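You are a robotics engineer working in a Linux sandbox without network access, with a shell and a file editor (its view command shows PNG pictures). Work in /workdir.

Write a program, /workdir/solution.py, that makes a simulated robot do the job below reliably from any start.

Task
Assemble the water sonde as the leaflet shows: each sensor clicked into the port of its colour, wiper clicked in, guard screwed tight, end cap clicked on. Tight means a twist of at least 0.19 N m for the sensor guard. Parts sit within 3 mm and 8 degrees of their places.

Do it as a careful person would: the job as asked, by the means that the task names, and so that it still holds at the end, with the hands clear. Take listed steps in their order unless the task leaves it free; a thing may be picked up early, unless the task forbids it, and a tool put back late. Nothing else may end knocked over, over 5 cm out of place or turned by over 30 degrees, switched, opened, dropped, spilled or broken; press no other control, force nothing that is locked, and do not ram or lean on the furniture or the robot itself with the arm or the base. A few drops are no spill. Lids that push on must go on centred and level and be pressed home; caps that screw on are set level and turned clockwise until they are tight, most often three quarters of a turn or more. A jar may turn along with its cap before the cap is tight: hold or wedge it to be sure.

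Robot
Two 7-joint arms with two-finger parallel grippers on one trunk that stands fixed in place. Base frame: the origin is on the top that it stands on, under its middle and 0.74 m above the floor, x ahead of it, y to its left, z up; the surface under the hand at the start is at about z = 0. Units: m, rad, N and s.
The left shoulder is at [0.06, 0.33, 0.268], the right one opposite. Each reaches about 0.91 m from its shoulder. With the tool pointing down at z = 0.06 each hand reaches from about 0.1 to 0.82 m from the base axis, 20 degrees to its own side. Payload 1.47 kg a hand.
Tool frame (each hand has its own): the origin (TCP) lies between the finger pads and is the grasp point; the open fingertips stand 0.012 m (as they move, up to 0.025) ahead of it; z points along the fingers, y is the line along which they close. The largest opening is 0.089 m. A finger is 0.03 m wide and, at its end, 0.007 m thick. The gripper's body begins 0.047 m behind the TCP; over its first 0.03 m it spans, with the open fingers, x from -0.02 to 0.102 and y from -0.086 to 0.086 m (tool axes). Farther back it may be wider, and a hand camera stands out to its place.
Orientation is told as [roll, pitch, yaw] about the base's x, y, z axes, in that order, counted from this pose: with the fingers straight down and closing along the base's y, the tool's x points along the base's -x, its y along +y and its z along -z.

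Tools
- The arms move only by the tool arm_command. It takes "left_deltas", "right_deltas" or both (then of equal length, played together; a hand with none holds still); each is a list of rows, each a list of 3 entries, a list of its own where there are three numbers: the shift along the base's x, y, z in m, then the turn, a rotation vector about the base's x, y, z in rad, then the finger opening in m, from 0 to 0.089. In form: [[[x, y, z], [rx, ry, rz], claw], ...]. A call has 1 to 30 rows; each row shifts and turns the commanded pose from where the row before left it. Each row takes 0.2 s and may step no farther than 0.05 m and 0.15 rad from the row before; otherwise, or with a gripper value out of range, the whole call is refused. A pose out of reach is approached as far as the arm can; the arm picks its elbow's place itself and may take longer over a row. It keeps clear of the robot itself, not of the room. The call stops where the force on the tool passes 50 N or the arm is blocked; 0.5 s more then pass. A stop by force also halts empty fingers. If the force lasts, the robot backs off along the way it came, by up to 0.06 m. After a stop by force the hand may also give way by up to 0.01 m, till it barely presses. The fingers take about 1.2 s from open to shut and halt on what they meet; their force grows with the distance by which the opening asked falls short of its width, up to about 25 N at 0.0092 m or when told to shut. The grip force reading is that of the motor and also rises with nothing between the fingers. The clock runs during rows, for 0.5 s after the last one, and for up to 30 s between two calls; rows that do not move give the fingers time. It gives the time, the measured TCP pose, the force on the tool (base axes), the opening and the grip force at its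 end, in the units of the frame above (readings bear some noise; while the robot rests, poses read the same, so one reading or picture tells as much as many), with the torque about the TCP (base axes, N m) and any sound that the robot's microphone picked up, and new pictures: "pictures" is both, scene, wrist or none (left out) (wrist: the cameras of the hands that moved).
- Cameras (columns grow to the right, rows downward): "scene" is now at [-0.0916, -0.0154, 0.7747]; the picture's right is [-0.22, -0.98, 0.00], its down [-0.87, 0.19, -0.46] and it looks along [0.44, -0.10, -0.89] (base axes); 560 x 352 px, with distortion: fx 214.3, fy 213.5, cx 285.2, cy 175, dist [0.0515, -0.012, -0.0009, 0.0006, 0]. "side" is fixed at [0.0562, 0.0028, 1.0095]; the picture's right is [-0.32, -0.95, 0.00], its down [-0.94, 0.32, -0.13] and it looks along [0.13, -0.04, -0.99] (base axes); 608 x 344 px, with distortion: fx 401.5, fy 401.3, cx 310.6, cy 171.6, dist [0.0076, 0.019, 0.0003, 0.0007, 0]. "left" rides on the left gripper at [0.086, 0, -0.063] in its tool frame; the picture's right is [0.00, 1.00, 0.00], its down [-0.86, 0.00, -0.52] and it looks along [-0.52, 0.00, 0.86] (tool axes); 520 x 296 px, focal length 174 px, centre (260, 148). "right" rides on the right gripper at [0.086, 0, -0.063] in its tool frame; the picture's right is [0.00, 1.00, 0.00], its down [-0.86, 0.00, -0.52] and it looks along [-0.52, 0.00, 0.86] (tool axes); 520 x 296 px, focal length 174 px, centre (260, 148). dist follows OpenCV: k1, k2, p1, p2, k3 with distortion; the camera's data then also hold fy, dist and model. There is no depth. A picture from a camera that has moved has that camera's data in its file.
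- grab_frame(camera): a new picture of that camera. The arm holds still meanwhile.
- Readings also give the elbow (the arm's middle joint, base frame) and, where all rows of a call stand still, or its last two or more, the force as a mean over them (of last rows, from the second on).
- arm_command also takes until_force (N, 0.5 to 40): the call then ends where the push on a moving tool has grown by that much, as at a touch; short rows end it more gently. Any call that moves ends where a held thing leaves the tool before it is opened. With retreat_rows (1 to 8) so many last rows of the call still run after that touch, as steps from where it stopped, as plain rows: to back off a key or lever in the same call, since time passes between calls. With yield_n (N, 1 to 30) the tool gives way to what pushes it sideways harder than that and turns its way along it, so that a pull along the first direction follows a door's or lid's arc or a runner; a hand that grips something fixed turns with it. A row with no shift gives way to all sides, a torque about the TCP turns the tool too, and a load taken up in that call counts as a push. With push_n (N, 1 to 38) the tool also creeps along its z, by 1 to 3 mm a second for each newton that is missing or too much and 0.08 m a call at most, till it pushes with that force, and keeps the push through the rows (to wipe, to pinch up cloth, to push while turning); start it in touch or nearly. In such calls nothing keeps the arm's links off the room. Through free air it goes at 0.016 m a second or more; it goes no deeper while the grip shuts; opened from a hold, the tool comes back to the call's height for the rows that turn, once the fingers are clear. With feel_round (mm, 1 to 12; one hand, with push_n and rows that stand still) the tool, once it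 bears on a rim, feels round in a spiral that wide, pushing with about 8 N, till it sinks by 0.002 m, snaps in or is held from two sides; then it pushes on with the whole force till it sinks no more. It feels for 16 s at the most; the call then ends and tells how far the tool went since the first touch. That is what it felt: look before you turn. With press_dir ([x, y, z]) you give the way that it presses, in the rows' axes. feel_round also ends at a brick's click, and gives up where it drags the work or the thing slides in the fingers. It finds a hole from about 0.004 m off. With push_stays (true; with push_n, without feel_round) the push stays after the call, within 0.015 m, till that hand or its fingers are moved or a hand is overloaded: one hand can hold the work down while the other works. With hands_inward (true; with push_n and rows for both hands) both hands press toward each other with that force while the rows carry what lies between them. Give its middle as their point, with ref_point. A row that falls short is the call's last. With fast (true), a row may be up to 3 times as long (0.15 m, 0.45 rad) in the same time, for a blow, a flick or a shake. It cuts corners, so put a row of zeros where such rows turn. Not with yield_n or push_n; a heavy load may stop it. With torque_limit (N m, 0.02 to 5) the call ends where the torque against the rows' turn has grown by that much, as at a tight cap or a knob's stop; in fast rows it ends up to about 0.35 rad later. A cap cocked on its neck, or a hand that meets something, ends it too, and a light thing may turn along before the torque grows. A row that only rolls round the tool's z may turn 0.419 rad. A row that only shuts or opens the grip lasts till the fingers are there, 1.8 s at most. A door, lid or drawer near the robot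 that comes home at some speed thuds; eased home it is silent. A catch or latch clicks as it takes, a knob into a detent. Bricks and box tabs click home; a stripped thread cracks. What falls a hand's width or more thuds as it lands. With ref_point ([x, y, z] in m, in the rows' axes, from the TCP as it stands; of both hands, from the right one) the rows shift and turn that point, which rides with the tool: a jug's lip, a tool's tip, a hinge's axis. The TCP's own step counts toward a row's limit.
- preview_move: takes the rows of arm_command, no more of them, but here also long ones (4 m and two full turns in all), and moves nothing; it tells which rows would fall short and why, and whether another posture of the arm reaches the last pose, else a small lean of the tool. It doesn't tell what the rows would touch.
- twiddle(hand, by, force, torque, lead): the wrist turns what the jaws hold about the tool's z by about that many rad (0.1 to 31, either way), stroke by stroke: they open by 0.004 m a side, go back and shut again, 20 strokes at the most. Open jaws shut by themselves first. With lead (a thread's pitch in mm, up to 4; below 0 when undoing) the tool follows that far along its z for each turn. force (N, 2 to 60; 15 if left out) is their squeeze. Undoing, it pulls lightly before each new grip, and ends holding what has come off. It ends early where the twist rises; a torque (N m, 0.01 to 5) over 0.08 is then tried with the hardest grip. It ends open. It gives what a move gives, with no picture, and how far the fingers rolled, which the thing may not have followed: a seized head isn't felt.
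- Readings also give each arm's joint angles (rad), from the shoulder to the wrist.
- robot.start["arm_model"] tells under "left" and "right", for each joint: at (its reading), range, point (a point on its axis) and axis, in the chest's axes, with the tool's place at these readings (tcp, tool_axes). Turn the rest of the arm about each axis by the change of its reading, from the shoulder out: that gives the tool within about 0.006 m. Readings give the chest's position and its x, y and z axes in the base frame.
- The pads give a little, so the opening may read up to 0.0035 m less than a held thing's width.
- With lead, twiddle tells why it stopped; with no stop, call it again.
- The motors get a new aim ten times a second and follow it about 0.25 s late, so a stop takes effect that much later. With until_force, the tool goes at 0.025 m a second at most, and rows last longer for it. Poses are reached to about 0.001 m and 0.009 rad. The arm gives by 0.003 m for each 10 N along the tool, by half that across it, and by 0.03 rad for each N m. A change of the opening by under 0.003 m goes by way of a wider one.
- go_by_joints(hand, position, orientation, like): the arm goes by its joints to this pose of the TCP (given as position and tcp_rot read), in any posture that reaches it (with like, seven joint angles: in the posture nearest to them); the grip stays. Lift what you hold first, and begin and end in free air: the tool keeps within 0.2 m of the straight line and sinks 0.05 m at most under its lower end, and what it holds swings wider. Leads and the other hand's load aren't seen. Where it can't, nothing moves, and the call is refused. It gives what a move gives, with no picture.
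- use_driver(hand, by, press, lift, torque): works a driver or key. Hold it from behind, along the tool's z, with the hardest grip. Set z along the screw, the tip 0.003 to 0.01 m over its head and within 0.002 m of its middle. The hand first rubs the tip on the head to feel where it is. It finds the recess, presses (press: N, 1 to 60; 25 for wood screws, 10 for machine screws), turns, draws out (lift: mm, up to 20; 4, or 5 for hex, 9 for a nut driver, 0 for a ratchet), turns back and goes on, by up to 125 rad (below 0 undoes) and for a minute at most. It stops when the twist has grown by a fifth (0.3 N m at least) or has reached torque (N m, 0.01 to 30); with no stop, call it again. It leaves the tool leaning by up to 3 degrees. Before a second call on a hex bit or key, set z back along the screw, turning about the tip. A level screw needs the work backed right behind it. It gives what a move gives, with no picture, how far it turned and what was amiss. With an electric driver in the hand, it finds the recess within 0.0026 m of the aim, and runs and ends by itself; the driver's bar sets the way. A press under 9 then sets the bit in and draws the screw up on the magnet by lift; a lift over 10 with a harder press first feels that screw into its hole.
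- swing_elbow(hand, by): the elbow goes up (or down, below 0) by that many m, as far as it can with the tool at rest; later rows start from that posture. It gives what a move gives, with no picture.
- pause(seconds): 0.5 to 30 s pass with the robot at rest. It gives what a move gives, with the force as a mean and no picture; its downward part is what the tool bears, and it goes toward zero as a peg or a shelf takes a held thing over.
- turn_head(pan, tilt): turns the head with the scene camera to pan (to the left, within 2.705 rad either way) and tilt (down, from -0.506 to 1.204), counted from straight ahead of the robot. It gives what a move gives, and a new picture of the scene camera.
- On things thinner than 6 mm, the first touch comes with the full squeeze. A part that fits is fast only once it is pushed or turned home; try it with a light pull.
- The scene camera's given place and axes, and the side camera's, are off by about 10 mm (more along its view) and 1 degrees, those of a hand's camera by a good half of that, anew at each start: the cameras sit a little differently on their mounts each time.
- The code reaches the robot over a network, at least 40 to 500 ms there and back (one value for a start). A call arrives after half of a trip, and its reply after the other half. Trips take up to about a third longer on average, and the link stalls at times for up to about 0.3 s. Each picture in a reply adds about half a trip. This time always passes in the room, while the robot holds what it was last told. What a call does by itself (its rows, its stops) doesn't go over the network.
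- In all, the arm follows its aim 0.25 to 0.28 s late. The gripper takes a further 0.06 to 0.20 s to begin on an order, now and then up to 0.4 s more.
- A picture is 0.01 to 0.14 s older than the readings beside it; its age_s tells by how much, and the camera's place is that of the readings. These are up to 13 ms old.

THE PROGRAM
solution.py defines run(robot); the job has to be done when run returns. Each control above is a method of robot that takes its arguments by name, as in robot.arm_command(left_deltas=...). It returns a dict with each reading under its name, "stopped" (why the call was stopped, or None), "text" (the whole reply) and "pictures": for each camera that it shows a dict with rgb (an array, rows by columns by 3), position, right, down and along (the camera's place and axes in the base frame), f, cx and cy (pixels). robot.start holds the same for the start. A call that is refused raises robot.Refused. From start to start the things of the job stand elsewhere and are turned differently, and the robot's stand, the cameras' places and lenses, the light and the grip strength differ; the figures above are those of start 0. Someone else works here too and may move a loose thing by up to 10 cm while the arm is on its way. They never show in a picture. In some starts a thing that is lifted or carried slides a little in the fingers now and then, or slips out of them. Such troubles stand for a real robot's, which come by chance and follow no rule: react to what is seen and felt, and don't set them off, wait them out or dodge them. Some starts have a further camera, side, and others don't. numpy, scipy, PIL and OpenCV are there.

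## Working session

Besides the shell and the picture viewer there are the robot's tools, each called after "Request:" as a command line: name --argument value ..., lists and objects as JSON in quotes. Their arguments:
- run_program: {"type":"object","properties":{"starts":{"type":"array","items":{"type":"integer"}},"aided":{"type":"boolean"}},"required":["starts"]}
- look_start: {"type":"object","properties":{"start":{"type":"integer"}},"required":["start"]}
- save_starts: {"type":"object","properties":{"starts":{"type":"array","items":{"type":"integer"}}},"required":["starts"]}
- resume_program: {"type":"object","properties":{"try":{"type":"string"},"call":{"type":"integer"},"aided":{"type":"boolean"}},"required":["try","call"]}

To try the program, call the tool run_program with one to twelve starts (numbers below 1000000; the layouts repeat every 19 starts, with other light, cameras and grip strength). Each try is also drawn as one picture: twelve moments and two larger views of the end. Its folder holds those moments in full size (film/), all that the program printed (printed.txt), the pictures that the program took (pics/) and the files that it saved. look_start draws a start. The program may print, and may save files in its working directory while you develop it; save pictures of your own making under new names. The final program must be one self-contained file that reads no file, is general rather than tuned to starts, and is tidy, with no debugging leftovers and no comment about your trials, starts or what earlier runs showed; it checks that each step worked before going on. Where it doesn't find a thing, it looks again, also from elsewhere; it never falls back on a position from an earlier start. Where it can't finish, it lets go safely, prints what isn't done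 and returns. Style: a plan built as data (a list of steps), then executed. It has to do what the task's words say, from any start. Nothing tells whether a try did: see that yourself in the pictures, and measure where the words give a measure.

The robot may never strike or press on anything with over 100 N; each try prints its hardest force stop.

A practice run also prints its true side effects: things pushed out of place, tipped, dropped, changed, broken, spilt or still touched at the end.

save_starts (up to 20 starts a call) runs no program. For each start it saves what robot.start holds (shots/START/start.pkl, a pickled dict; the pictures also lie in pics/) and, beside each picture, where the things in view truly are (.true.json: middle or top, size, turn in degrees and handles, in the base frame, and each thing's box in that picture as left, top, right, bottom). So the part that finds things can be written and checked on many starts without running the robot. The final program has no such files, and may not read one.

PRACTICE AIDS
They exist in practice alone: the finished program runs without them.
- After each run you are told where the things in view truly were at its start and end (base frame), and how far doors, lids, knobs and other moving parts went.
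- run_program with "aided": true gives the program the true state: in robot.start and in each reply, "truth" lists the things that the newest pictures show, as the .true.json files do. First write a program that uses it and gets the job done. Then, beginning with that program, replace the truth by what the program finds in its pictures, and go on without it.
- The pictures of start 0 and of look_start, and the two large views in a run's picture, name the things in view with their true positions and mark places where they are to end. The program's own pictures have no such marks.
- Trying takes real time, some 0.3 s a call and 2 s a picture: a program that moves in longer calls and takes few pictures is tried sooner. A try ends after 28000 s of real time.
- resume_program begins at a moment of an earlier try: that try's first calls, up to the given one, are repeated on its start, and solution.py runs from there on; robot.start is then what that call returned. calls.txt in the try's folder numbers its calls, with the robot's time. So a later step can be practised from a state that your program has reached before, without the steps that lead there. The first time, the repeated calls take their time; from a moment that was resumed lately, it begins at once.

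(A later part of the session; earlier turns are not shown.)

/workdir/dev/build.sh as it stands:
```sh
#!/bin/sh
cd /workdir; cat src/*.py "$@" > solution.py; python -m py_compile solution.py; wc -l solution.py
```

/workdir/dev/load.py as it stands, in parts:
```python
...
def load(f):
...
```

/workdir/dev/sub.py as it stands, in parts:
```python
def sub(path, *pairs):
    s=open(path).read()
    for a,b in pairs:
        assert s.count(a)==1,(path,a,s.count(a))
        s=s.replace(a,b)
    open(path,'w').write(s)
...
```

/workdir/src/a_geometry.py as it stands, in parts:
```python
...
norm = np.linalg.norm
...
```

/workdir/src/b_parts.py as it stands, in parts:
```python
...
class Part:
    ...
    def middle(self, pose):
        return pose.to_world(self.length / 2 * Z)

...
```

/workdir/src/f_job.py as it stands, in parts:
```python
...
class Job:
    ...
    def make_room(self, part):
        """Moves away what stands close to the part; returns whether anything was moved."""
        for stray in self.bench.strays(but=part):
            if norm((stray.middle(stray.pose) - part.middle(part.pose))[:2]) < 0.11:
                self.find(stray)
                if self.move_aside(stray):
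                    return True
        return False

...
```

```bash
cd /workdir; cat src/c_vision.py; cat dev/hook.py dev/exp5.py dev/sub.py dev/t8.py
```

```text
# ---------------------------------------------------------------------------- seeing

class Picture:
    """A hand camera's picture.  Its pose follows that hand's calibration."""

    def __init__(self, data, hand, grippers):
        axes = np.column_stack([data["right"], data["down"], data["along"]])
        self.stated = Pose(data["position"], turn(rotvec_of(axes)))
        self.hand = hand
        self.grippers = grippers  # pose and opening of each
        self.focus = data["f"]
        self.centre = np.array([data["cx"], data["cy"]]) - 0.5
        rgb = data["rgb"].astype(np.float32) + 6
        self.rgb = rgb / np.median((rgb / rgb.mean(2, keepdims=True))[::4, ::4], (0, 1))
        red, green, blue = cv2.split(self.rgb)
        self.tint = red - (green + blue) / 2 + 0.866j * (green - blue)
        self.brightness = (self.rgb.max(2) + self.rgb.mean(2)) / 2
        self.maps = {}

    @property
    def pose(self):
        return self.stated.shifted(self.hand.bias) @ self.hand.camera_error

    def project(self, points):
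        local = self.pose.to_local(points)
        return self.centre + self.focus * local[..., :2] / np.maximum(local[..., 2:], 1e-3)

    def open_view(self):
        """1 for the pixels that no gripper hides, else 0."""
        mask = np.pad(np.ones_like(self.brightness[3:-3, 3:-3]), 3)
        for tool, opening in self.grippers:
            for box in gripper_boxes(opening):
                corners = tool.to_world(list(itertools.product(*box)))
                if self.pose.to_local(corners)[:, 2].min() > 0.01:
                    hull = cv2.convexHull(self.project(corners).round().astype(np.int32))
                    cv2.fillConvexPoly(mask, hull, 0)
        return cv2.erode(mask, np.ones((5, 5)))

    def strength(self, colour):
        """An image that rises in step with the amount of this colour."""
        if colour not in self.maps:
            if colour in HUES:
                amount = (self.tint * np.exp(-1j * math.radians(HUES[colour]))).real
            else:
                amount = self.brightness if colour == "pale" else -self.brightness
            self.maps[colour] = amount.astype(np.float32)
        return self.maps[colour]

    def evidence(self, colour):
        """How surely each pixel has this colour, from 0 to 1."""
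        if colour == "black":
            shade = np.log(cv2.GaussianBlur(self.brightness, (0, 0), 0.8))
            surroundings = cv2.morphologyEx(shade, cv2.MORPH_CLOSE, np.ones((61, 61)))
            grey = np.clip(2 - 7 * abs(self.tint) / (self.brightness + 12), 0, 1)
            return np.clip((surroundings - shade - 0.05) / 0.35, 0, 1) * grey
        tint = self.tint * np.exp(-1j * math.radians(HUES[colour])) / (self.rgb.max(2) + 12)
        stray = np.maximum(abs(tint.imag) - 0.03, 0)
        return np.clip((tint.real - 3.5 * stray) / 0.4, 0, 1).astype(np.float32)


def sample(image, pixels):
    pixels = np.clip(pixels, -9, 9999).astype(np.float32)
    values = cv2.remap(image, pixels[..., 0], pixels[..., 1], cv2.INTER_LINEAR)
    return values.reshape(pixels.shape[:-1] + image.shape[2:])


def level_grid(centre, reach, step):
    xs, ys = (np.arange(-round(r / step), round(r / step) + 1) * step
              for r in np.broadcast_to(reach, 2))
    return centre + xs[:, None, None] * X + ys[None, :, None] * Y


def band(inner, outer, reach, step):
    radius = norm(level_grid(ZERO, reach, step), axis=-1)
    return np.clip(np.minimum(radius - inner, outer - radius) / step + 0.5, 0, 1)


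def contrast_map(image, inside, around):
    """At each place, the image's mean under one mask less its mean under the other."""
    return cv2.filter2D(image, -1, inside / inside.sum() - around / around.sum())


def peak(values):
    return np.unravel_index(values.argmax(), values.shape)


def see_ports(picture, near, reach):
    """Where the four coloured rings appear on the level plane through near, or None."""
    def ring_map(colour, grid, step):
        ring = band(*PORT_RING, 0.011, step)
        top_view = sample(picture.evidence(colour), picture.project(grid))
        return contrast_map(top_view, ring, band(-1, 0.0105, 0.011, step) - ring)

    coarse = level_grid(near, reach, 0.001)
    maps = {colour: ring_map(colour, coarse, 0.001) for colour in SENSOR_LENGTHS}
    circle = np.uint8(band(PORT_CIRCLE - 0.002, PORT_CIRCLE + 0.002, 0.02, 0.001) > 0.5)
    weakest = ndimage.gaussian_filter(np.min([cv2.dilate(m, circle) for m in maps.values()], 0), 1)
    if weakest.max() < 0.04:
        return None
    on_circle = abs(norm(coarse - coarse[peak(weakest)], axis=-1) - PORT_CIRCLE) < 0.005
    rings = []
    for colour, response in maps.items():
        fine = level_grid(coarse[peak(response * on_circle)], 0.0125, 0.0001)
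        rings.append(fine[peak(ring_map(colour, fine, 0.0001))])
    return np.array(rings)


def calibrate(hand, sightings):
    """Sets the hand's camera error from pairs of a picture and the rings seen in it.

    Returns the places of the ports and the typical miss in pixels.
    """
    seen = [(picture, picture.project(rings)) for picture, rings in sightings]

    def ports(values):
        return np.column_stack([values[6:14].reshape(4, 2), np.full(4, values[14])])

    def misses(values):
        hand.camera_error = Pose(values[:3], turn(values[3:6]))
        return np.concatenate([(p.project(ports(values)) - pixels).ravel() for p, pixels in seen])

    def weighed(values):
        return np.r_[misses(values) / 0.3, values[:3] / 0.01, values[3:6] / 0.02]

    guess = np.median([rings for _, rings in sightings], 0)
    best = least_squares(weighed, np.r_[np.zeros(6), guess[:, :2].ravel(), guess[0, 2]],
                         loss="soft_l1", x_scale=0.001).x
    return ports(best), np.percentile(abs(misses(best)), 75)


@dataclass
class Edges:
    """Points of a part's outline in one picture, and the borders found near them."""

    picture: Picture
    points: np.ndarray
    across: np.ndarray  # unit normals in the picture
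    offsets: np.ndarray  # pixels along these to the border
    weights: np.ndarray  # how clear the border is, from 0 to 1


def find_edges(picture, solid, screens, reach):
    """Looks for the solid's outline within reach of where it should be; screens may hide it."""
    eye = picture.pose.p
    points, normals, colours = solid.outline(eye)
    if not len(points):
        return None
    distances = norm(points - eye, axis=1)
    seen = sample(picture.open_view, picture.project(points)) > 0.5
    for screen in screens:
        seen &= screen.first_hit(eye, points)[1] > distances - 0.001
    if not seen.any():
        return None
    points, normals, colours = points[seen], normals[seen], colours[seen]
    pixels = picture.project(points)
    across = unit(picture.project(points + 1e-4 * normals) - pixels)

    reach = max(2.0, reach * picture.focus / distances.mean())
    step = reach / 24
    half = max(3, round(0.75 / step))
    steps = np.arange(-24 - half, 25 + half) * step
    lines = pixels[:, None] + steps[:, None] * across[:, None]

    def fall(image, lines):
        profile = sample(image, lines)
        return profile[:, :-2 * half] - profile[:, 2 * half:]

    slope = norm(fall(picture.rgb, lines), axis=2) / math.sqrt(3)
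    for colour in set(colours):
        rows = colours == colour
        slope[rows] *= np.maximum(fall(picture.strength(colour), lines[rows]), 0)
    slope = ndimage.gaussian_filter1d(np.sqrt(slope), half / 2, axis=1)
    slope *= slope >= ndimage.maximum_filter1d(slope, 5, axis=1)
    slope *= sample(picture.open_view, lines[:, half:-half]) > 0.5
    slope[:, [0, -1]] = 0
    steps = steps[half:-half]
    best = (slope * np.exp(-(steps / reach) ** 2)).argmax(1)
    contrast = slope[np.arange(len(best)), best]
    return Edges(picture, points, across, steps[best], np.clip((contrast - 2) / 8, 0, 1))


def part_edges(part, pose, pictures, screens, reach):
    solids = part.solids(pose)
    found = [find_edges(picture, solid, screens + [s for s in solids if s is not solid], reach)
             for picture in pictures for solid in solids]
    found = [edges for edges in found if edges]
    return found if sum(len(edges.points) for edges in found) >= 20 else []


def support(part, pose, pictures, screens):
    """The share of the part's outline at this pose that the pictures bear out."""
    found = part_edges(part, pose, pictures, screens, 0)
    return np.concatenate([e.weights * np.exp(-e.offsets ** 2) for e in found] or [[0]]).mean()


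def fit(part, pose, pictures, screens, slides=np.eye(3), turns=np.eye(3), leeway=0.01):
    """Moves the part, along and about the given axes, till its outline matches the pictures.

    Returns the pose and the share of the outline that the pictures bear out.
    """
    lever = 0.04
    total = np.zeros(len(slides) + len(turns))
    widest = min(leeway * 1.5, 0.004 + 0.35 * part.radius)
    for reach in widest * np.array([1, 0.7, 0.5, 0.3, 0.15, 0, 0]):
        found = part_edges(part, pose, pictures, screens, reach)
        if not found:
            return pose, 0.0
        centre, slopes, scales = part.middle(pose), [], []
        for e in found:
            motions = [*slides, *(np.cross(axis, e.points - centre) / lever for axis in turns)]
            flows = [e.picture.project(e.points + 1e-4 * m) - e.picture.project(e.points)
                     for m in motions]
            slopes.append((np.array(flows) * e.across).sum(2).T / 1e-4)
            scales.append(reach * e.picture.focus / norm(e.points - e.picture.pose.p, axis=1))
        slopes, scales = np.vstack(slopes), np.maximum(np.concatenate(scales), 2.0)
        misses = offsets = np.concatenate([e.offsets for e in found])
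        weights = np.concatenate([e.weights for e in found])
        for strictness in (1, 2, 4, 4):
            weighed = slopes.T * weights / (1 + (misses * strictness / scales) ** 2) ** 2
            move = np.linalg.solve(weighed @ slopes + np.eye(len(total)) / leeway ** 2,
                                   weighed @ offsets - total / leeway ** 2)
            misses = offsets - slopes @ move
        total += move
        pose = pose.turned(move[len(slides):] @ turns / lever, centre)
        pose = pose.shifted(move[:len(slides)] @ slides)
    return pose, np.mean(weights * np.exp(-misses ** 2))


def resting_poses(part):
    """The ways in which the part may stand or lie, with its middle over the origin."""
    yield Pose(BOARD_HEIGHT * Z)
    if part.length > 2 * part.radius:
        for axis in heading(round_the_clock(36)[:18]):
            yield Pose((BOARD_HEIGHT / 2 + part.radius) * Z - part.length / 2 * axis, swing(Z, axis))


def likely_poses(part, pictures, near, reach, count):
    """Rough poses at which the pictures show the part's colour in about its shape."""
    step = 0.002
    grid = level_grid(near * (X + Y), reach, step)
    evidence = [p.evidence(part.colour) * p.open_view for p in pictures]

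    @functools.cache
    def top_view(height):
        pixels = [p.project(grid + height * Z) for p in pictures]
        votes = sum(sample(image, at) for image, at in zip(evidence, pixels))
        return votes / (0.3 + sum(sample(p.open_view, at) for p, at in zip(pictures, pixels)))

    standing, lying = [], []
    patch = level_grid(ZERO, part.length / 2 + part.radius + 0.01, step)
    for pose in resting_poses(part):
        along = np.linspace(part.painted[0].low, part.painted[-1].high, 7)[1::2, None] * Z
        maps = []
        for height in set(pose.to_world(along)[:, 2].round(3)):
            outside = Solid(pose, part.painted).distance(patch.reshape(-1, 3) + height * Z)
            outside = outside.reshape(patch.shape[:2])
            maps.append(contrast_map(top_view(height), outside < 0, abs(outside - 0.008) < 0.005))
        score = np.mean(maps, 0)
        tops = (score >= ndimage.maximum_filter(score, 15)) & (score > 0.1)
        (standing if pose.axis[2] > 0.5 else lying).extend(
            (value, pose.shifted(place)) for value, place in zip(score[tops], grid[tops]))
    for poses in (standing, lying):
        kept = []
        for _, pose in sorted(poses, key=lambda entry: -entry[0]):
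            if len(kept) < count and all(norm(part.middle(pose) - other) > 0.02 for other in kept):
                kept.append(part.middle(pose))
                yield pose


def topness(part, pose, pictures):
    """How much the end of a sensor or the guard that this pose calls its top looks like it.

    A sensor has a black cap there, and the guard a knurl.
    """
    marks = []
    for picture in pictures:
        eye = pose.to_local(picture.pose.p)
        spokes = heading(math.atan2(eye[1], eye[0]) + np.linspace(-0.8, 0.8, 120))
        knurled = part.colour == "copper"
        depths = np.linspace(0.008, 0.022, 15) if knurled else np.linspace(0.002, 0.005, 4)
        pixels = picture.project(
            pose.to_world(spokes * part.radius + (part.length - depths)[:, None, None] * Z))
        shade = np.log(sample(picture.brightness, pixels) + 1).mean(0)
        ripple = ndimage.gaussian_filter1d(shade, 1.5) - ndimage.gaussian_filter1d(shade, 4)
        hidden = sample(picture.open_view, pixels).min() < 0.5
        marks.append(np.nan if hidden else np.log(np.median(abs(ripple)) + 0.002) if knurled
                     else -shade.mean())
    return np.array(marks)


def match(part, rough, pictures, screens):
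    """Fits the part from a rough pose that may be the wrong way round; returns pose and support."""
    def upended(pose):
        return pose @ Pose((part.painted[0].low + part.painted[-1].high) * Z, turn(math.pi * X))

    if part.arm:
        bare = replace(part, arm=None)
        starts = [rough] if rough.axis[2] > 0.5 else [rough, upended(rough)]
        shafts = [fit(bare, start, pictures, screens)[0] for start in starts]
        turned = [shaft @ Pose(ZERO, turn(spin * Z))
                  for shaft in shafts for spin in round_the_clock(60)]
        return fit(part, max(turned, key=lambda pose: support(part, pose, pictures, screens)),
                   pictures, screens, leeway=0.002)
    pose, share = fit(part, rough, pictures, screens)
    if part.colour in HUES and abs(pose.axis[2]) < 0.7:
        if np.nansum(topness(part, upended(pose), pictures) - topness(part, pose, pictures)) > 0:
            return fit(part, upended(pose), pictures, screens)
    return pose, share


def settled(part, pose, pictures, screens):
    """The fitted pose, made exactly upright or level if it is so as far as can be told."""
    for axis, turns in ((Z, Z[None]), (unit(pose.axis * (X + Y)), np.array([Z, pose.axis]))):
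        if angle_between(pose.axis, axis) < part.plumb:
            pose = pose.turned(rotvec_of(swing(pose.axis, axis)), part.middle(pose))
            return fit(part, pose, pictures, screens, turns=turns, leeway=0.002)[0]
    return pose


def pose_in_fingers(part, pose, tool, pictures, screens):
    """The pose to which a held part has slid, if the pictures clearly favour it over this one."""
    def merit(found):
        return found[1] - 4 * slide(pose, found[0])

    pads = tool.to_world((fingertip(part.width) - part.bite / 2) * Z)
    starts = [pose.turned(tilt * tool.R[:, 1], pads).shifted(-drop * Z)
              for tilt in np.linspace(-1.2, 1.2, 25) for drop in (0.0, 0.007)]
    slid, share = max((fit(part, start, pictures, screens, tool.R.T[::2], tool.R.T[1:2], 0.005)
                       for start in starts), key=merit)
    unmoved = fit(part, pose, pictures, screens, leeway=0.0003)[1]
    return slid if share > max(0.45, unmoved + 0.12) else pose


# ======== development hook ========
import pickle as _pk, time as _time, traceback as _tb
np.set_printoptions(precision=1, suppress=True, linewidth=200)
_N={'green sensor':'salinity sensor','red sensor':'acidity sensor','yellow sensor':'turbidity sensor','blue sensor':'oxygen sensor','wiper':'wiper','guard':'sensor guard','end cap':'end cap'}
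_T={}; _S={'t':0,'n':0,'pics':[],'events':[],'job':None}
_LOG=open('dev.log','w')
def _log(*a): print('%6.1f c%d p%d'%(_S['t'],_S['n'],len(_S['pics'])),*a,file=_LOG,flush=True)
class _Spy:
    def __init__(s,r): s.r=r; s.start=r.start; s.Refused=r.Refused; _T.update({t['name']:t for t in r.start.get('truth',[])})
    def __getattr__(s,k):
        def f(**kw):
            if k=='arm_command' and _S.get('peek'): kw=dict(kw,pictures='wrist')
            rep=getattr(s.r,k)(**kw); _S['n']+=1; _S['t']=rep.get('t',_S['t'])
            _T.update({t['name']:t for t in rep.get('truth',[]) or []})
            if rep.get('heard'): _log('   heard',rep['heard'])
            if rep.get('stopped') and 'asked' not in rep['stopped']: _log('   STOP',rep['stopped'])
            for kk in rep:
                if 'out of reach' in kk: _log('   ',kk[:6],rep[kk])
            for side in('left','right'):
                if side+'_force' in rep and norm(rep[side+'_force'])>14: _log('   FORCE',side,rep[side+'_force'])
                if side+'_elbow' in rep and norm(np.array(rep[side+'_elbow'][:2])-[-0.06,0])<0.22: _log('   ELBOW',side,rep[side+'_elbow'])
            return rep
        return f
def _err(part,pose):
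    t=_T.get(_N[part.name]); m=part.middle(pose)+(0.0075*pose.R[:,0] if part.arm else 0)
    s='at %s tilt %.1f'%((m*1e3).round(),math.degrees(angle_between(pose.axis,Z)))
    if part.arm: s+=' yaw %.0f'%math.degrees(math.atan2(pose.R[1,0],pose.R[0,0]))
    return s+(' | err %s T%s Y%s'%((m-t['centre'])*1e3,t['tilt'],t['yaw']) if t else '')
def _event(kind,part,pose,n): _S['events'].append((kind,part.name,pose.p,pose.R,len(_S['pics'])-n,len(_S['pics']),{q.name:(q.pose.p,q.pose.R) for q in _S['job'].parts.values() if q.pose}))
def _wrap(cls,name,after,before=None):
    old=getattr(cls,name)
    def new(self,*a,**k):
        b=before(self,*a) if before else None
        r=old(self,*a,**k); after(self,r,b,*a); return r
    setattr(cls,name,new)
_init=Picture.__init__
def _pinit(self,data,hand,grippers):
    _init(self,data,hand,grippers); _S['pics'].append((dict(data),hand.side,[(g.p,g.R,o) for g,o in grippers],dict(_T)))
Picture.__init__=_pinit
_fit=fit
def fit(*a,**k):
    r=_fit(*a,**k); _S.setdefault('fits',[]).append(r); return r
def _clear(*a): _S['fits']=[]
_wrap(Job,'sightings',lambda s,r,b,part,pics,*a:(_log('  see',part.name,' '.join('%.2f'%q for p,q in r[:3]),_err(part,r[0][0]) if r else ''),r and _event('see',part,r[0][0],len(pics))))
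_wrap(Job,'find',lambda s,r,b,part:_log('  found',part.name,_err(part,part.pose)))
_wrap(Job,'gone',lambda s,r,b,part,pics:(_log('  there',part.name,'%.2f'%_S['fits'][-1][1] if _S['fits'] else 'hidden'),_event('there',part,part.pose,len(pics))),_clear)
def _insp(s,r,b,hand,*a):
    p,q=max(_S['fits'][:-1],key=lambda f:f[1]-4*slide(b,f[0]))
    _log('  inspect q%.2f/%.2f foot moved'%(q,_S['fits'][-1][1]),(p.p-b.p)@hand.pose.R*1e3,'rot %.1f'%(rotvec_of(p.R@b.R.T)@hand.pose.R[:,1]*57.3),'TAKEN' if r else '',_err(hand.load,hand.load_pose)); _event('inspect',hand.load,p,2); _event('held',hand.load,b,2)
_wrap(Job,'inspect',_insp,lambda s,hand,*a:(_clear(),hand.load_pose)[1])
_wrap(Job,'check_seat',lambda s,r,b,part:(_log('  seat q%.2f'%_S['fits'][-1][1],part.name,(part.middle(_S['fits'][-1][0])-part.middle(part.seat))*1e3,_err(part,_S['fits'][-1][0])),_event('seat',part,_S['fits'][-1][0],len(_S['pics'])-b)),lambda *a:len(_S['pics']))
_wrap(Hand,'press_into',lambda hand,r,b,goal,*a:_log('  put',r,(hand.load_pose.p-goal.p)*1e3,'F',hand.reading('force'),_err(hand.load,hand.load_pose)))
_wrap(Hand,'feel_round',lambda hand,r,b,*a:_log('  FEEL',(hand.load_pose.p-hand.load.seat.p)*1e3,'F',hand.reading('force'),_err(hand.load,hand.load_pose)))
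_wrap(Hand,'lift_off',lambda hand,r,b:r or _log('  FAST',hand.reading('force')))
_wrap(Hand,'twist',lambda hand,r,b:_S.setdefault('tw',[]).append(r))
_wrap(Job,'screw_stroke',lambda s,r,b,hand:r and _log('  stroke',hand.side,'%.1f rad'%s.screwed,np.array(_S['tw'])*100,_T['sonde body']['yaw']),lambda *a:_S.update(tw=[]))
_wrap(Hand,'grasp',lambda s,r,b,part:_log('  grasp',s.side,'rot',s.reading('tcp_rot')*57.3,'q',s.reading('joint angles'),'open',s.reading('opening'),'foot',s.hold.p*1e3,_err(part,s.load_pose)))
_cal=calibrate
def calibrate(hand,sg):
    r=_cal(hand,sg); _log('  cal',hand.side,len(sg),r[0].mean(0)*1e3,'miss %.2f'%r[1],hand.camera_error.p*1e3); return r
_hinit=Hitch.__init__
def _h(self,*a): _hinit(self,*a); _log('HITCH',*a)
Hitch.__init__=_h
def _stepper(st):
    def f(job,*a): _S['job']=job; _log(st.words); return getattr(job,st.action.__name__)(*a)
    return replace(st,action=f)
PLAN=[_stepper(st) for st in PLAN]
_run=run
def run(robot):
    try: _run(_Spy(robot))
    except Exception as e: _log(_tb.format_exc()); print("CRASH",repr(e))
    finally:
        j=_S['job']; _log('END')
        _pk.dump((_S['pics'],_S['events'],{h.side:(h.bias,h.camera_error.p,h.camera_error.R) for h in j.hands},j.bench.face and (j.bench.face.p,j.bench.face.R)),open('dev.pkl','wb'))


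import random as _rnd
_play=Hand.play
def _p(self,poses,stride=0.04,**o):
    part=self.load
    if part and stride==0.04 and len(poses)>3 and not _S.get('drop'+part.name):
        _S['drop'+part.name]=1
        if _rnd.random()<0.6:
            rows=self.rows(poses,stride); k=_rnd.randint(1,min(len(rows),25))
            self.send_rows([r[0] for r in rows[:k]]+[[[0,0,0],[0,0,0],part.width+0.006]]*2); self.aim=rows[k-1][1]
            _log('DROP',part.name,k,len(rows),self.load_pose.p*1e3)
            return _play(self,[self.aim.shifted(0.001*Z)]*8)
    return _play(self,poses,stride,**o)
Hand.play=_p
def sub(path, *pairs):
    s=open(path).read()
    for a,b in pairs:
        assert s.count(a)==1,(path,a,s.count(a))
        s=s.replace(a,b)
    open(path,'w').write(s)
def between(path, a, b, new):
    s=open(path).read(); i=s.index(a); j=s.index(b,i) if b else len(s)
    open(path,'w').write(s[:i]+new+s[j:])
exec(open('/workdir/dev/load.py').read())
st=pickle.load(open('/workdir/shots/0/start.pkl','rb'))
import sys
def scene(T):
    job=Job(types.SimpleNamespace(start=st)); b=job.bench
    c=np.array([*T['sonde body']['centre'][:2],0.108]); k=0.01167
    b.place_sonde(c+k*np.array([[-1,-1,0],[-1,1,0],[1,1,0],[1,-1,0]]))
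    for n,dy in(('green sensor',.119),('yellow sensor',.157),('wiper',.195),('blue sensor',.233),('red sensor',.271)):
        p=b.parts[n]; p.pose=p.holder=Pose([c[0],c[1]+dy,0.015],b.face.R); b.fixtures.append(Solid(p.holder,RACK))
    g=T['sensor guard']; ax=Z if g['tilt']<10 else (-X if g['centre'][0]<0.2 else -Y)
    b.parts['guard'].pose=Pose(np.array(g['centre'])-0.059*ax,swing(Z,ax))
    g=T['end cap']; ax=turn(X*math.radians(g['tilt']))@Z
    b.parts['end cap'].pose=Pose(np.array(g['centre'])-0.014*ax,swing(Z,ax))
    return job
def eul(p): return (Rotation.from_matrix(p.R@FINGERS_DOWN).as_euler('xyz')*57.3).round()
if __name__=='__main__':
  for f in FILES:
    job=scene(pickle.load(open(f,'rb'))[0]['scene']['truth']); b=job.bench; out=f.split('/')[-2]
    for p in b.parts.values():
        t=time.time(); goals=([p.seat] if p.pose.axis[2]>0.7 else [])+b.rests(p)
        for i,g in enumerate(goals):
            if ch:=b.transfer(p,g): break
        if ch:
            h,grip=ch; tool,c=b.placing(h,p,grip.inverse()@p.pose,g)
            out+=' |%s %s%d %s>%s %.0fs'%(p.name[:2],h.side[0],i,eul(grip),eul(tool),time.time()-t)
        else: out+=' |%s NONE'%p.name
        p.pose=p.seat; p.seated=True
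    print(out.replace('. ',' ').replace('.]',']').replace('-0 ','0 ').replace('  ',' ').replace('  ',' ').replace('[ 0 0','[').replace('[0 0','['),flush=True)
```

```bash
cd /workdir; python - <<'E'
exec(open('dev/sub.py').read())
sub('src/f_job.py',("            if norm((stray.middle(stray.pose) - part.middle(part.pose))[:2]) < 0.11:","            if stray.pose and norm((stray.middle(stray.pose) - part.middle(part.pose))[:2]) < 0.11:"))
sub('dev/hook.py',("_T['sonde body']['yaw'])","_T.get('sonde body',{}).get('yaw'))"))
E
dev/build.sh
```

```text
1538 solution.py
```

Request:
run_program --starts '[200,201,202,203,204,205,206,207]'

```text
start 200: the program ran to its end; ended at 1112 s after 512 calls; force stops 0; side effects: none; picture: runs/017_start200/film.png
truly, at the start (base frame, m): oxygen sensor middle [0.302, 0.138, 0.058], turned -90.0 degrees; turbidity sensor middle [0.302, 0.062, 0.055], turned -90.0 degrees; acidity sensor middle [0.302, 0.176, 0.052], turned -90.0 degrees; salinity sensor middle [0.302, 0.024, 0.049], turned -90.0 degrees; wiper middle [0.302, 0.093, 0.068], turned -90.0 degrees; sensor guard middle [0.281, -0.496, 0.029], turned 177.0 degrees; end cap middle [0.339, -0.323, 0.024], turned -172.0 degrees; sonde body middle [0.302, -0.095, 0.059], turned -90.0 degrees; sonde kit board middle [0.357, -0.095, 0.013], turned -90.0 degrees; sonde leaflet middle [0.627, -0.095, 0.133], turned -90.0 degrees; collection tube middle [0.484, -0.15, 0.755], turned -90.0 degrees; collection tube middle [0.484, -0.19, 0.755], turned -90.0 degrees; collection tube middle [0.484, -0.23, 0.755], turned -90.0 degrees; collection tube middle [0.484, -0.27, 0.755], turned -90.0 degrees; tube carrier middle [0.579, -0.21, 0.758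], turned -90.0 degrees
truly, at the end (base frame, m): oxygen sensor middle [0.314, -0.107, 0.14], turned -103.0 degrees; turbidity sensor middle [0.314, -0.083, 0.137], turned 0.0 degrees; acidity sensor middle [0.29, -0.083, 0.134], turned -105.0 degrees; salinity sensor middle [0.29, -0.107, 0.131], turned -60.0 degrees; wiper middle [0.302, -0.102, 0.15], turned -90.0 degrees; sensor guard middle [0.302, -0.095, 0.155], turned 25.0 degrees; end cap middle [0.302, -0.095, 0.222], turned -126.0 degrees; sonde body middle [0.302, -0.095, 0.059], turned -90.0 degrees
The sonde is assembled.

start 201: the program ran to its end; ended at 967 s after 437 calls; force stops 0; side effects: none; picture: runs/017_start201/film.png
truly, at the start (base frame, m): oxygen sensor middle [0.252, 0.138, 0.058], turned -90.0 degrees; turbidity sensor middle [0.252, 0.062, 0.055], turned -90.0 degrees; acidity sensor middle [0.252, 0.176, 0.052], turned -90.0 degrees; salinity sensor middle [0.252, 0.024, 0.049], turned -90.0 degrees; wiper middle [0.252, 0.093, 0.068], turned -90.0 degrees; sensor guard middle [0.322, -0.291, 0.069], turned -180.0 degrees; end cap middle [0.205, -0.416, 0.021], turned 152.0 degrees; sonde body middle [0.252, -0.095, 0.059], turned -90.0 degrees; sonde leaflet middle [0.577, -0.095, 0.133], turned -90.0 degrees; sonde kit board middle [0.307, -0.095, 0.013], turned -90.0 degrees
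truly, at the end (base frame, m): oxygen sensor middle [0.264, -0.107, 0.14], turned -105.0 degrees; turbidity sensor middle [0.264, -0.083, 0.137], turned -11.0 degrees; acidity sensor middle [0.241, -0.083, 0.134], turned -105.0 degrees; salinity sensor middle [0.24, -0.106, 0.131], turned -76.0 degrees; wiper middle [0.253, -0.102, 0.15], turned -87.0 degrees; sensor guard middle [0.252, -0.095, 0.155], turned -100.0 degrees; end cap middle [0.252, -0.095, 0.222], turned -104.0 degrees
The sonde is assembled.

start 202: the program ran to its end; ended at 889 s after 425 calls; force stops 0; side effects: none; picture: runs/017_start202/film.png
truly, at the start (base frame, m): oxygen sensor middle [0.302, 0.288, 0.058], turned -90.0 degrees; turbidity sensor middle [0.302, 0.212, 0.055], turned -90.0 degrees; acidity sensor middle [0.302, 0.326, 0.052], turned -90.0 degrees; salinity sensor middle [0.302, 0.174, 0.049], turned -90.0 degrees; wiper middle [0.302, 0.243, 0.068], turned -90.0 degrees; sensor guard middle [0.362, -0.153, 0.069], turned 159.0 degrees; end cap middle [0.305, -0.272, 0.02], turned -52.0 degrees; sonde body middle [0.302, 0.055, 0.059], turned -90.0 degrees; sonde leaflet middle [0.627, 0.055, 0.133], turned -90.0 degrees; sonde kit board middle [0.357, 0.055, 0.013], turned -90.0 degrees
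truly, at the end (base frame, m): oxygen sensor middle [0.314, 0.044, 0.14], turned -105.0 degrees; turbidity sensor middle [0.314, 0.067, 0.137], turned 0.0 degrees; acidity sensor middle [0.29, 0.067, 0.134], turned -105.0 degrees; salinity sensor middle [0.29, 0.043, 0.131], turned -60.0 degrees; wiper middle [0.302, 0.048, 0.15], turned -88.0 degrees; sensor guard middle [0.302, 0.055, 0.155], turned -138.0 degrees; end cap middle [0.302, 0.055, 0.222], turned 21.0 degrees
The sonde is assembled.

start 203: the program ran to its end; ended at 923 s after 437 calls; force stops 0; side effects: none; picture: runs/017_start203/film.png
truly, at the start (base frame, m): oxygen sensor middle [0.302, 0.238, 0.058], turned -90.0 degrees; turbidity sensor middle [0.302, 0.162, 0.055], turned -90.0 degrees; acidity sensor middle [0.302, 0.276, 0.052], turned -90.0 degrees; salinity sensor middle [0.302, 0.124, 0.049], turned -90.0 degrees; wiper middle [0.302, 0.193, 0.068], turned -90.0 degrees; sensor guard middle [0.346, -0.137, 0.069], turned -8.0 degrees; end cap middle [0.337, -0.251, 0.024], turned -21.0 degrees; sonde body middle [0.302, 0.005, 0.059], turned -90.0 degrees; sonde kit board middle [0.357, 0.005, 0.013], turned -90.0 degrees; sonde leaflet middle [0.627, 0.005, 0.133], turned -90.0 degrees
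truly, at the end (base frame, m): oxygen sensor middle [0.314, -0.007, 0.14], turned -105.0 degrees; turbidity sensor middle [0.314, 0.017, 0.137], turned 0.0 degrees; acidity sensor middle [0.291, 0.017, 0.134], turned -105.0 degrees; salinity sensor middle [0.291, -0.007, 0.131], turned -75.0 degrees; wiper middle [0.302, -0.002, 0.15], turned -88.0 degrees; sensor guard middle [0.302, 0.005, 0.155], turned 43.0 degrees; end cap middle [0.302, 0.005, 0.222], turned 24.0 degrees
The sonde is assembled.

start 204: the program ran to its end; ended at 971 s after 424 calls; force stops 0; side effects: none; picture: runs/017_start204/film.png
truly, at the start (base frame, m): oxygen sensor middle [0.302, 0.188, 0.058], turned -90.0 degrees; turbidity sensor middle [0.302, 0.112, 0.055], turned -90.0 degrees; acidity sensor middle [0.302, 0.226, 0.052], turned -90.0 degrees; salinity sensor middle [0.302, 0.074, 0.049], turned -90.0 degrees; wiper middle [0.302, 0.143, 0.068], turned -90.0 degrees; sensor guard middle [0.368, -0.315, 0.069], turned 100.0 degrees; end cap middle [0.201, -0.236, 0.021], turned -169.0 degrees; sonde leaflet middle [0.633, -0.032, 0.133], turned -90.0 degrees; sonde body middle [0.302, -0.045, 0.059], turned -90.0 degrees; sonde kit board middle [0.357, -0.045, 0.013], turned -90.0 degrees
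truly, at the end (base frame, m): oxygen sensor middle [0.314, -0.057, 0.14], turned -105.0 degrees; turbidity sensor middle [0.314, -0.033, 0.137], turned 0.0 degrees; acidity sensor middle [0.29, -0.033, 0.134], turned -105.0 degrees; salinity sensor middle [0.29, -0.057, 0.131], turned -75.0 degrees; wiper middle [0.302, -0.052, 0.15], turned -90.0 degrees; sensor guard middle [0.302, -0.045, 0.155], turned -162.0 degrees; end cap middle [0.302, -0.045, 0.222], turned -139.0 degrees
The sonde is assembled.

start 205: the program ran to its end; ended at 922 s after 420 calls; force stops 0; side effects: none; picture: runs/017_start205/film.png
truly, at the start (base frame, m): oxygen sensor middle [0.302, 0.238, 0.058], turned -90.0 degrees; turbidity sensor middle [0.302, 0.162, 0.055], turned -90.0 degrees; acidity sensor middle [0.302, 0.276, 0.052], turned -90.0 degrees; salinity sensor middle [0.302, 0.124, 0.049], turned -90.0 degrees; wiper middle [0.302, 0.193, 0.068], turned -90.0 degrees; sensor guard middle [0.393, -0.243, 0.069], turned 137.0 degrees; end cap middle [0.267, -0.211, 0.024], turned 121.0 degrees; sonde body middle [0.302, 0.005, 0.059], turned -90.0 degrees; sonde kit board middle [0.357, 0.005, 0.013], turned -90.0 degrees; sonde leaflet middle [0.627, 0.005, 0.133], turned -90.0 degrees
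truly, at the end (base frame, m): oxygen sensor middle [0.314, -0.006, 0.14], turned -105.0 degrees; turbidity sensor middle [0.314, 0.017, 0.137], turned 0.0 degrees; acidity sensor middle [0.291, 0.017, 0.134], turned -103.0 degrees; salinity sensor middle [0.291, -0.006, 0.131], turned -75.0 degrees; wiper middle [0.302, -0.002, 0.15], turned -89.0 degrees; sensor guard middle [0.302, 0.006, 0.155], turned -138.0 degrees; end cap middle [0.302, 0.006, 0.222], turned 151.0 degrees
The sonde is assembled.

start 206: the program ran to its end; ended at 971 s after 473 calls; force stops 0; side effects: none; picture: runs/017_start206/film.png
truly, at the start (base frame, m): oxygen sensor middle [0.252, 0.288, 0.058], turned -90.0 degrees; turbidity sensor middle [0.252, 0.212, 0.055], turned -90.0 degrees; acidity sensor middle [0.252, 0.326, 0.052], turned -90.0 degrees; salinity sensor middle [0.252, 0.174, 0.049], turned -90.0 degrees; wiper middle [0.252, 0.243, 0.068], turned -90.0 degrees; sensor guard middle [0.293, -0.235, 0.069], turned -78.0 degrees; end cap middle [0.34, -0.092, 0.024], turned -56.0 degrees; sonde leaflet middle [0.577, 0.055, 0.133], turned -90.0 degrees; sonde body middle [0.252, 0.055, 0.059], turned -90.0 degrees; sonde kit board middle [0.307, 0.055, 0.013], turned -90.0 degrees
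truly, at the end (base frame, m): oxygen sensor middle [0.264, 0.043, 0.14], turned 120.0 degrees; turbidity sensor middle [0.264, 0.067, 0.137], turned 0.0 degrees; acidity sensor middle [0.241, 0.067, 0.134], turned 120.0 degrees; salinity sensor middle [0.24, 0.043, 0.131], turned -75.0 degrees; wiper middle [0.253, 0.048, 0.15], turned -88.0 degrees; sensor guard middle [0.252, 0.055, 0.155], turned -1.0 degrees; end cap middle [0.252, 0.055, 0.222], turned -41.0 degrees
The sonde is assembled.

start 207: the program ran to its end; ended at 896 s after 425 calls; force stops 0; side effects: none; picture: runs/017_start207/film.png
truly, at the start (base frame, m): oxygen sensor middle [0.252, 0.288, 0.058], turned -90.0 degrees; turbidity sensor middle [0.252, 0.212, 0.055], turned -90.0 degrees; acidity sensor middle [0.252, 0.326, 0.052], turned -90.0 degrees; salinity sensor middle [0.252, 0.174, 0.049], turned -90.0 degrees; wiper middle [0.252, 0.243, 0.068], turned -90.0 degrees; sensor guard middle [0.326, -0.074, 0.069], turned -102.0 degrees; end cap middle [0.21, -0.15, 0.024], turned -103.0 degrees; sonde leaflet middle [0.578, 0.079, 0.133], turned -91.0 degrees; sonde body middle [0.252, 0.055, 0.059], turned -90.0 degrees; sonde kit board middle [0.307, 0.055, 0.013], turned -90.0 degrees
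truly, at the end (base frame, m): oxygen sensor middle [0.264, 0.044, 0.14], turned 120.0 degrees; turbidity sensor middle [0.264, 0.067, 0.137], turned 0.0 degrees; acidity sensor middle [0.24, 0.067, 0.134], turned 120.0 degrees; salinity sensor middle [0.24, 0.044, 0.131], turned -75.0 degrees; wiper middle [0.252, 0.048, 0.15], turned -88.0 degrees; sensor guard middle [0.252, 0.055, 0.155], turned -54.0 degrees; end cap middle [0.252, 0.055, 0.222], turned -88.0 degrees
The sonde is assembled.
```

```bash
cd /workdir; cp solution.py dev/good_run017.py; cp -r src src_run017
```

```text
(no output)
```

View /workdir/runs/017_start200/film.png

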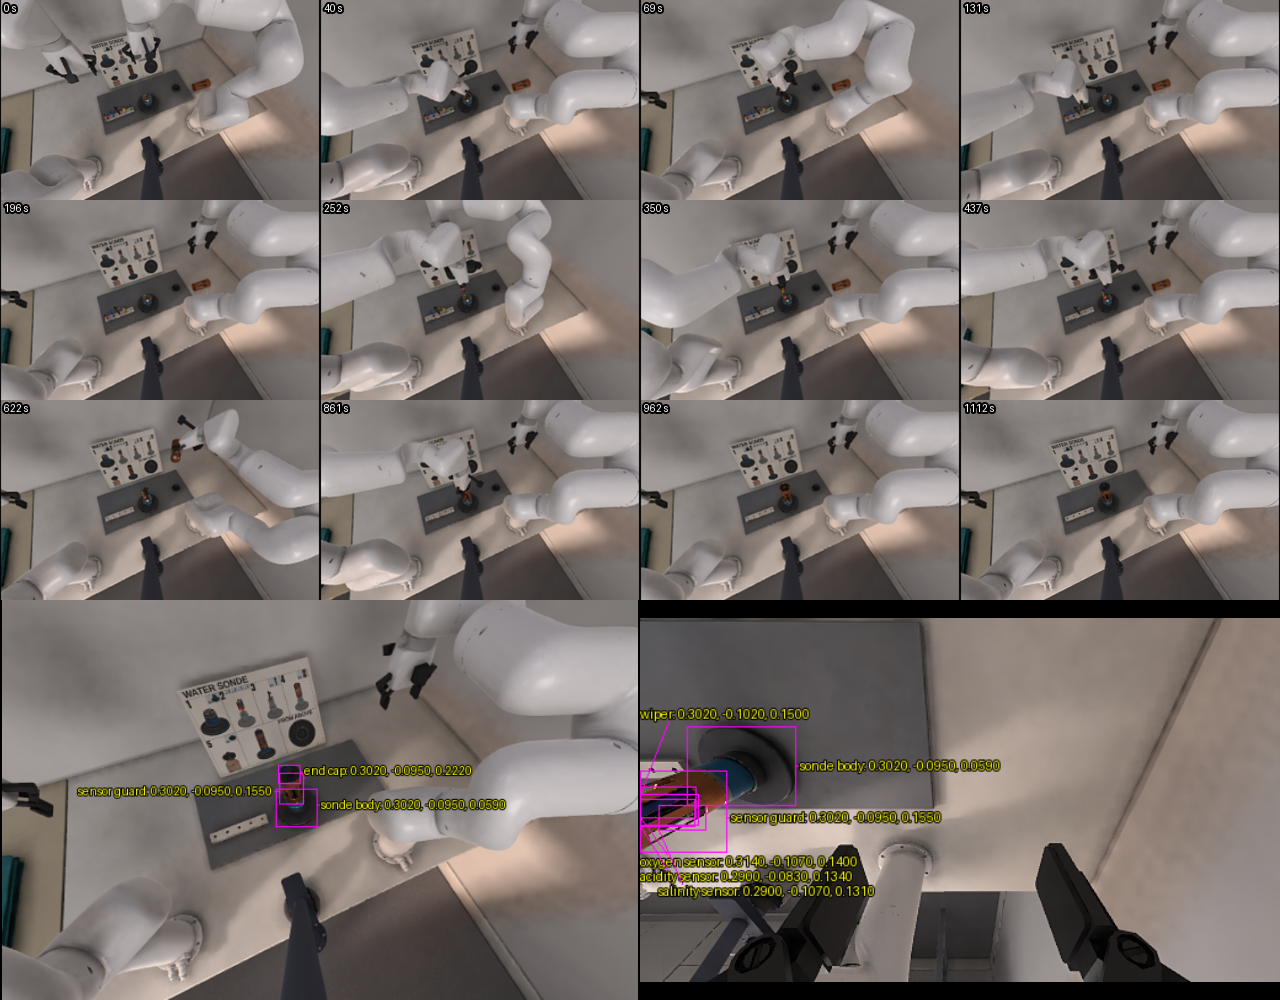

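```bash
cd /workdir; ls -t view | head -80 | tr '\n' ' '; ls runs | tr '\n' ' '
```

```text
a.png b.png c.png scenes1.png scenes0.png 002_start5 004_start7 005_start5 006_start5 007_start5 008_start1 008_start13 008_start15 008_start16 008_start17 008_start18 008_start2 008_start6 009_start3 010_start0 010_start10 010_start11 010_start26 010_start33 010_start4 010_start8 010_start9 011_start4 011_start8 012_start5 012_start9 013_start5 013_start9 014_start0 014_start1 014_start10 014_start12 014_start14 014_start3 014_start4 014_start6 014_start7 014_start8 015_start2 015_start3 015_start4 016_start11 016_start13 016_start15 016_start5 016_start7 016_start9 017_start200 017_start201 017_start202 017_start203 017_start204 017_start205 017_start206 017_start207 
```

```bash
cd /workdir; cat dev/rect.py | head -40; cat dev/load.py; ls runs/017_start202/pics | head -20; ls runs/017_start202/pics | wc -l
```

```text
import pickle,numpy as np,cv2
from PIL import Image
def proj(p,X):
    d=X-p['position']; z=d@p['along']
    return np.stack([p['cx']+p['f']*(d@p['right'])/z,p['cy']+p['f']*(d@p['down'])/z],-1)
def rect(p,c,half,res):
    g=np.arange(-half,half,res)
    X=np.stack(np.broadcast_arrays(c[0]-g[:,None],c[1]-g[None,:],c[2]),-1)
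    uv=proj(p,X).astype(np.float32)-0.5
    return cv2.remap(p['rgb'],uv[...,0],uv[...,1],cv2.INTER_CUBIC)
if __name__=='__main__':
    ims=[rect(pickle.load(open(f'runs/002_start5/{n}.pkl','rb')),[0.252,0.005,0.108],0.04,0.0002) for n in ['body1','body2','body3']]
    Image.fromarray(np.hstack(ims)).save('view/a.png')
import pickle,glob,time,os,types
from PIL import Image, ImageDraw
for _f in sorted(glob.glob('/workdir/src/*.py')): exec(compile(open(_f).read(),_f,'exec'))
np.set_printoptions(precision=2,suppress=True,linewidth=200)
FILES=sorted(glob.glob('/workdir/runs/0[01][09]_*/shots.pkl'))
def tool_of(st,side): return Pose(st[side+'_position'],Rotation.from_euler('xyz',st[side+'_tcp_rot']).as_matrix()@FINGERS_DOWN)
def load(f):
    S,_=pickle.load(open(f,'rb'))
    body=np.array([*S['scene']['truth']['sonde body']['centre'][:2],0.108])
    cams={s:types.SimpleNamespace(bias=ZERO,camera_error=Pose()) for s in('left','right')}; P={}
    for n,d in S.items():
        if d['cam']!='scene':
            P[n]=Picture(d,cams[d['cam']],[(tool_of(d['state'],s),d['state'][s+'_opening']) for s in cams]); P[n].raw=d
    out=pickle.load(open(f.replace('shots','cal'),'rb'))
    for s in cams: cams[s].camera_error=Pose(*out[s][:2]); cams[s].ports=out[s][2]; cams[s].bias=body-out[s][2].mean(0)
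    return P,cams,body
def tile(ims,cols,out):
    w=max(i.width for i in ims);h=max(i.height for i in ims)
    W=Image.new('RGB',(w*cols,h*((len(ims)+cols-1)//cols)))
    for j,im in enumerate(ims): W.paste(im,(w*(j%cols),h*(j//cols)))
    W.save('/workdir/view/'+out)
def overlay(p, solids, size=300, half=None, text=''):
    px=np.vstack([p.project(s.outline(p.pose.p)[0]) for s in solids]); c=(px.min(0)+px.max(0))/2
    half=half or (px.max(0)-px.min(0)).max()/2+10; s=size/(2*half)
    M=np.array([[s,0,size/2-s*c[0]],[0,s,size/2-s*c[1]]])
    rgb=p.rgb.copy(); rgb[...,2]+=40*(1-p.open_view)
    im=cv2.warpAffine(rgb,M,(size,size),flags=cv2.INTER_CUBIC)
    im=(255*np.clip(im/255,0,1)**0.7).astype(np.uint8)
    for q in (px-c)*s+size/2: cv2.circle(im,tuple(int(round(a)) for a in q),1,(255,0,255),-1)
    im=Image.fromarray(im).rotate(180); ImageDraw.Draw(im).text((3,3),text,fill=(255,0,0)); return im
000_left.json
000_left.png
000_right.json
000_right.png
000_scene.json
000_scene.png
000_side.json
000_side.png
005_left.json
005_left.png
009_right.json
009_right.png
013_left.json
013_left.png
016_left.json
016_left.png
018_left.json
018_left.png
021_left.json
021_left.png
222
```

```bash
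cd /workdir; cat > dev/t17.py <<'E'
import glob,json,numpy as np,cv2
from PIL import Image
# rectify the leaflet from the best hand pictures
best=[]
for d,c in (('runs/017_start202',(0.627,0.055,0.133)),('runs/017_start206',(0.577,0.055,0.133)),('runs/017_start201',(0.577,-0.095,0.133)),('runs/017_start200',(0.627,-0.095,0.133))):
    c=np.array(c); up=np.array([0.58,0,0.81]); right=np.array([0,-1,0])
    u=np.arange(-.24,.24,.0004); v=np.arange(.17,-.17,-.0004)
    G=c+u[None,:,None]*right+v[:,None,None]*up
    for j in glob.glob(d+'/pics/*.json'):
        if 'true' in j: continue
        p=json.load(open(j))
        if 'along' not in p: continue
        D=G[::40,::40]-p['position']; z=D@p['along']
        x=p['cx']+p['f']*(D@p['right'])/z; y=p['cy']+p['f']*(D@p['down'])/z
        ok=(z>0)&(x>0)&(x<2*p['cx'])&(y>0)&(y<2*p['cy'])
        area=abs(np.gradient(x,axis=0)*np.gradient(y,axis=1)-np.gradient(x,axis=1)*np.gradient(y,axis=0))
        best.append(((np.sqrt(area)*ok).mean(),j,G,p))
best.sort(key=lambda b:-b[0])
for s,j,G,p in best[:4]: print(s,j)
s,j,G,p=best[0]
D=G-p['position']; z=D@p['along']
x=p['cx']+p['f']*(D@p['right'])/z; y=p['cy']+p['f']*(D@p['down'])/z
im=cv2.remap(np.array(Image.open(j.replace('.json','.png')).convert('RGB')),x.astype('f4')-.5,y.astype('f4')-.5,cv2.INTER_CUBIC)
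Image.fromarray(im).save('view/a.png')
E
python dev/t17.py; cat runs/017_start202/pics/005_left.json
```

```text
7.395045233610092 runs/017_start201/pics/000_right.json
7.309945535862495 runs/017_start206/pics/000_right.json
6.836403707831558 runs/017_start206/pics/518_left.json
6.8063164563886955 runs/017_start200/pics/000_left.json
{"position": [0.4666, 0.1807, 0.3624], "right": [0.0033, -1.0, -0.0029], "down": [-0.8551, -0.0044, 0.5183], "along": [-0.5183, 0.0008, -0.8551], "f": 173.7, "cx": 260.0, "cy": 148.0, "age_s": 0.026}
```

View /workdir/view/a.png

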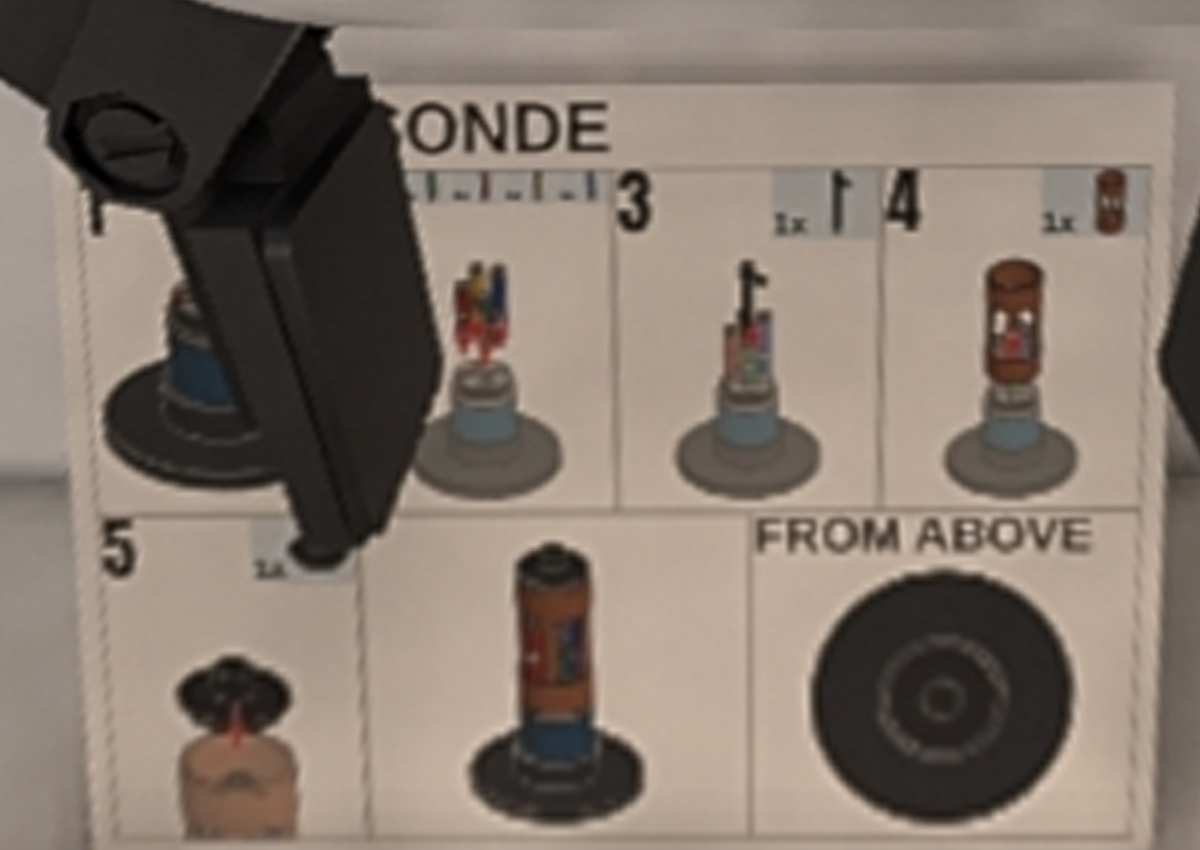

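```bash
cd /workdir; dev/build.sh dev/hook.py
```

```text
1614 solution.py
```

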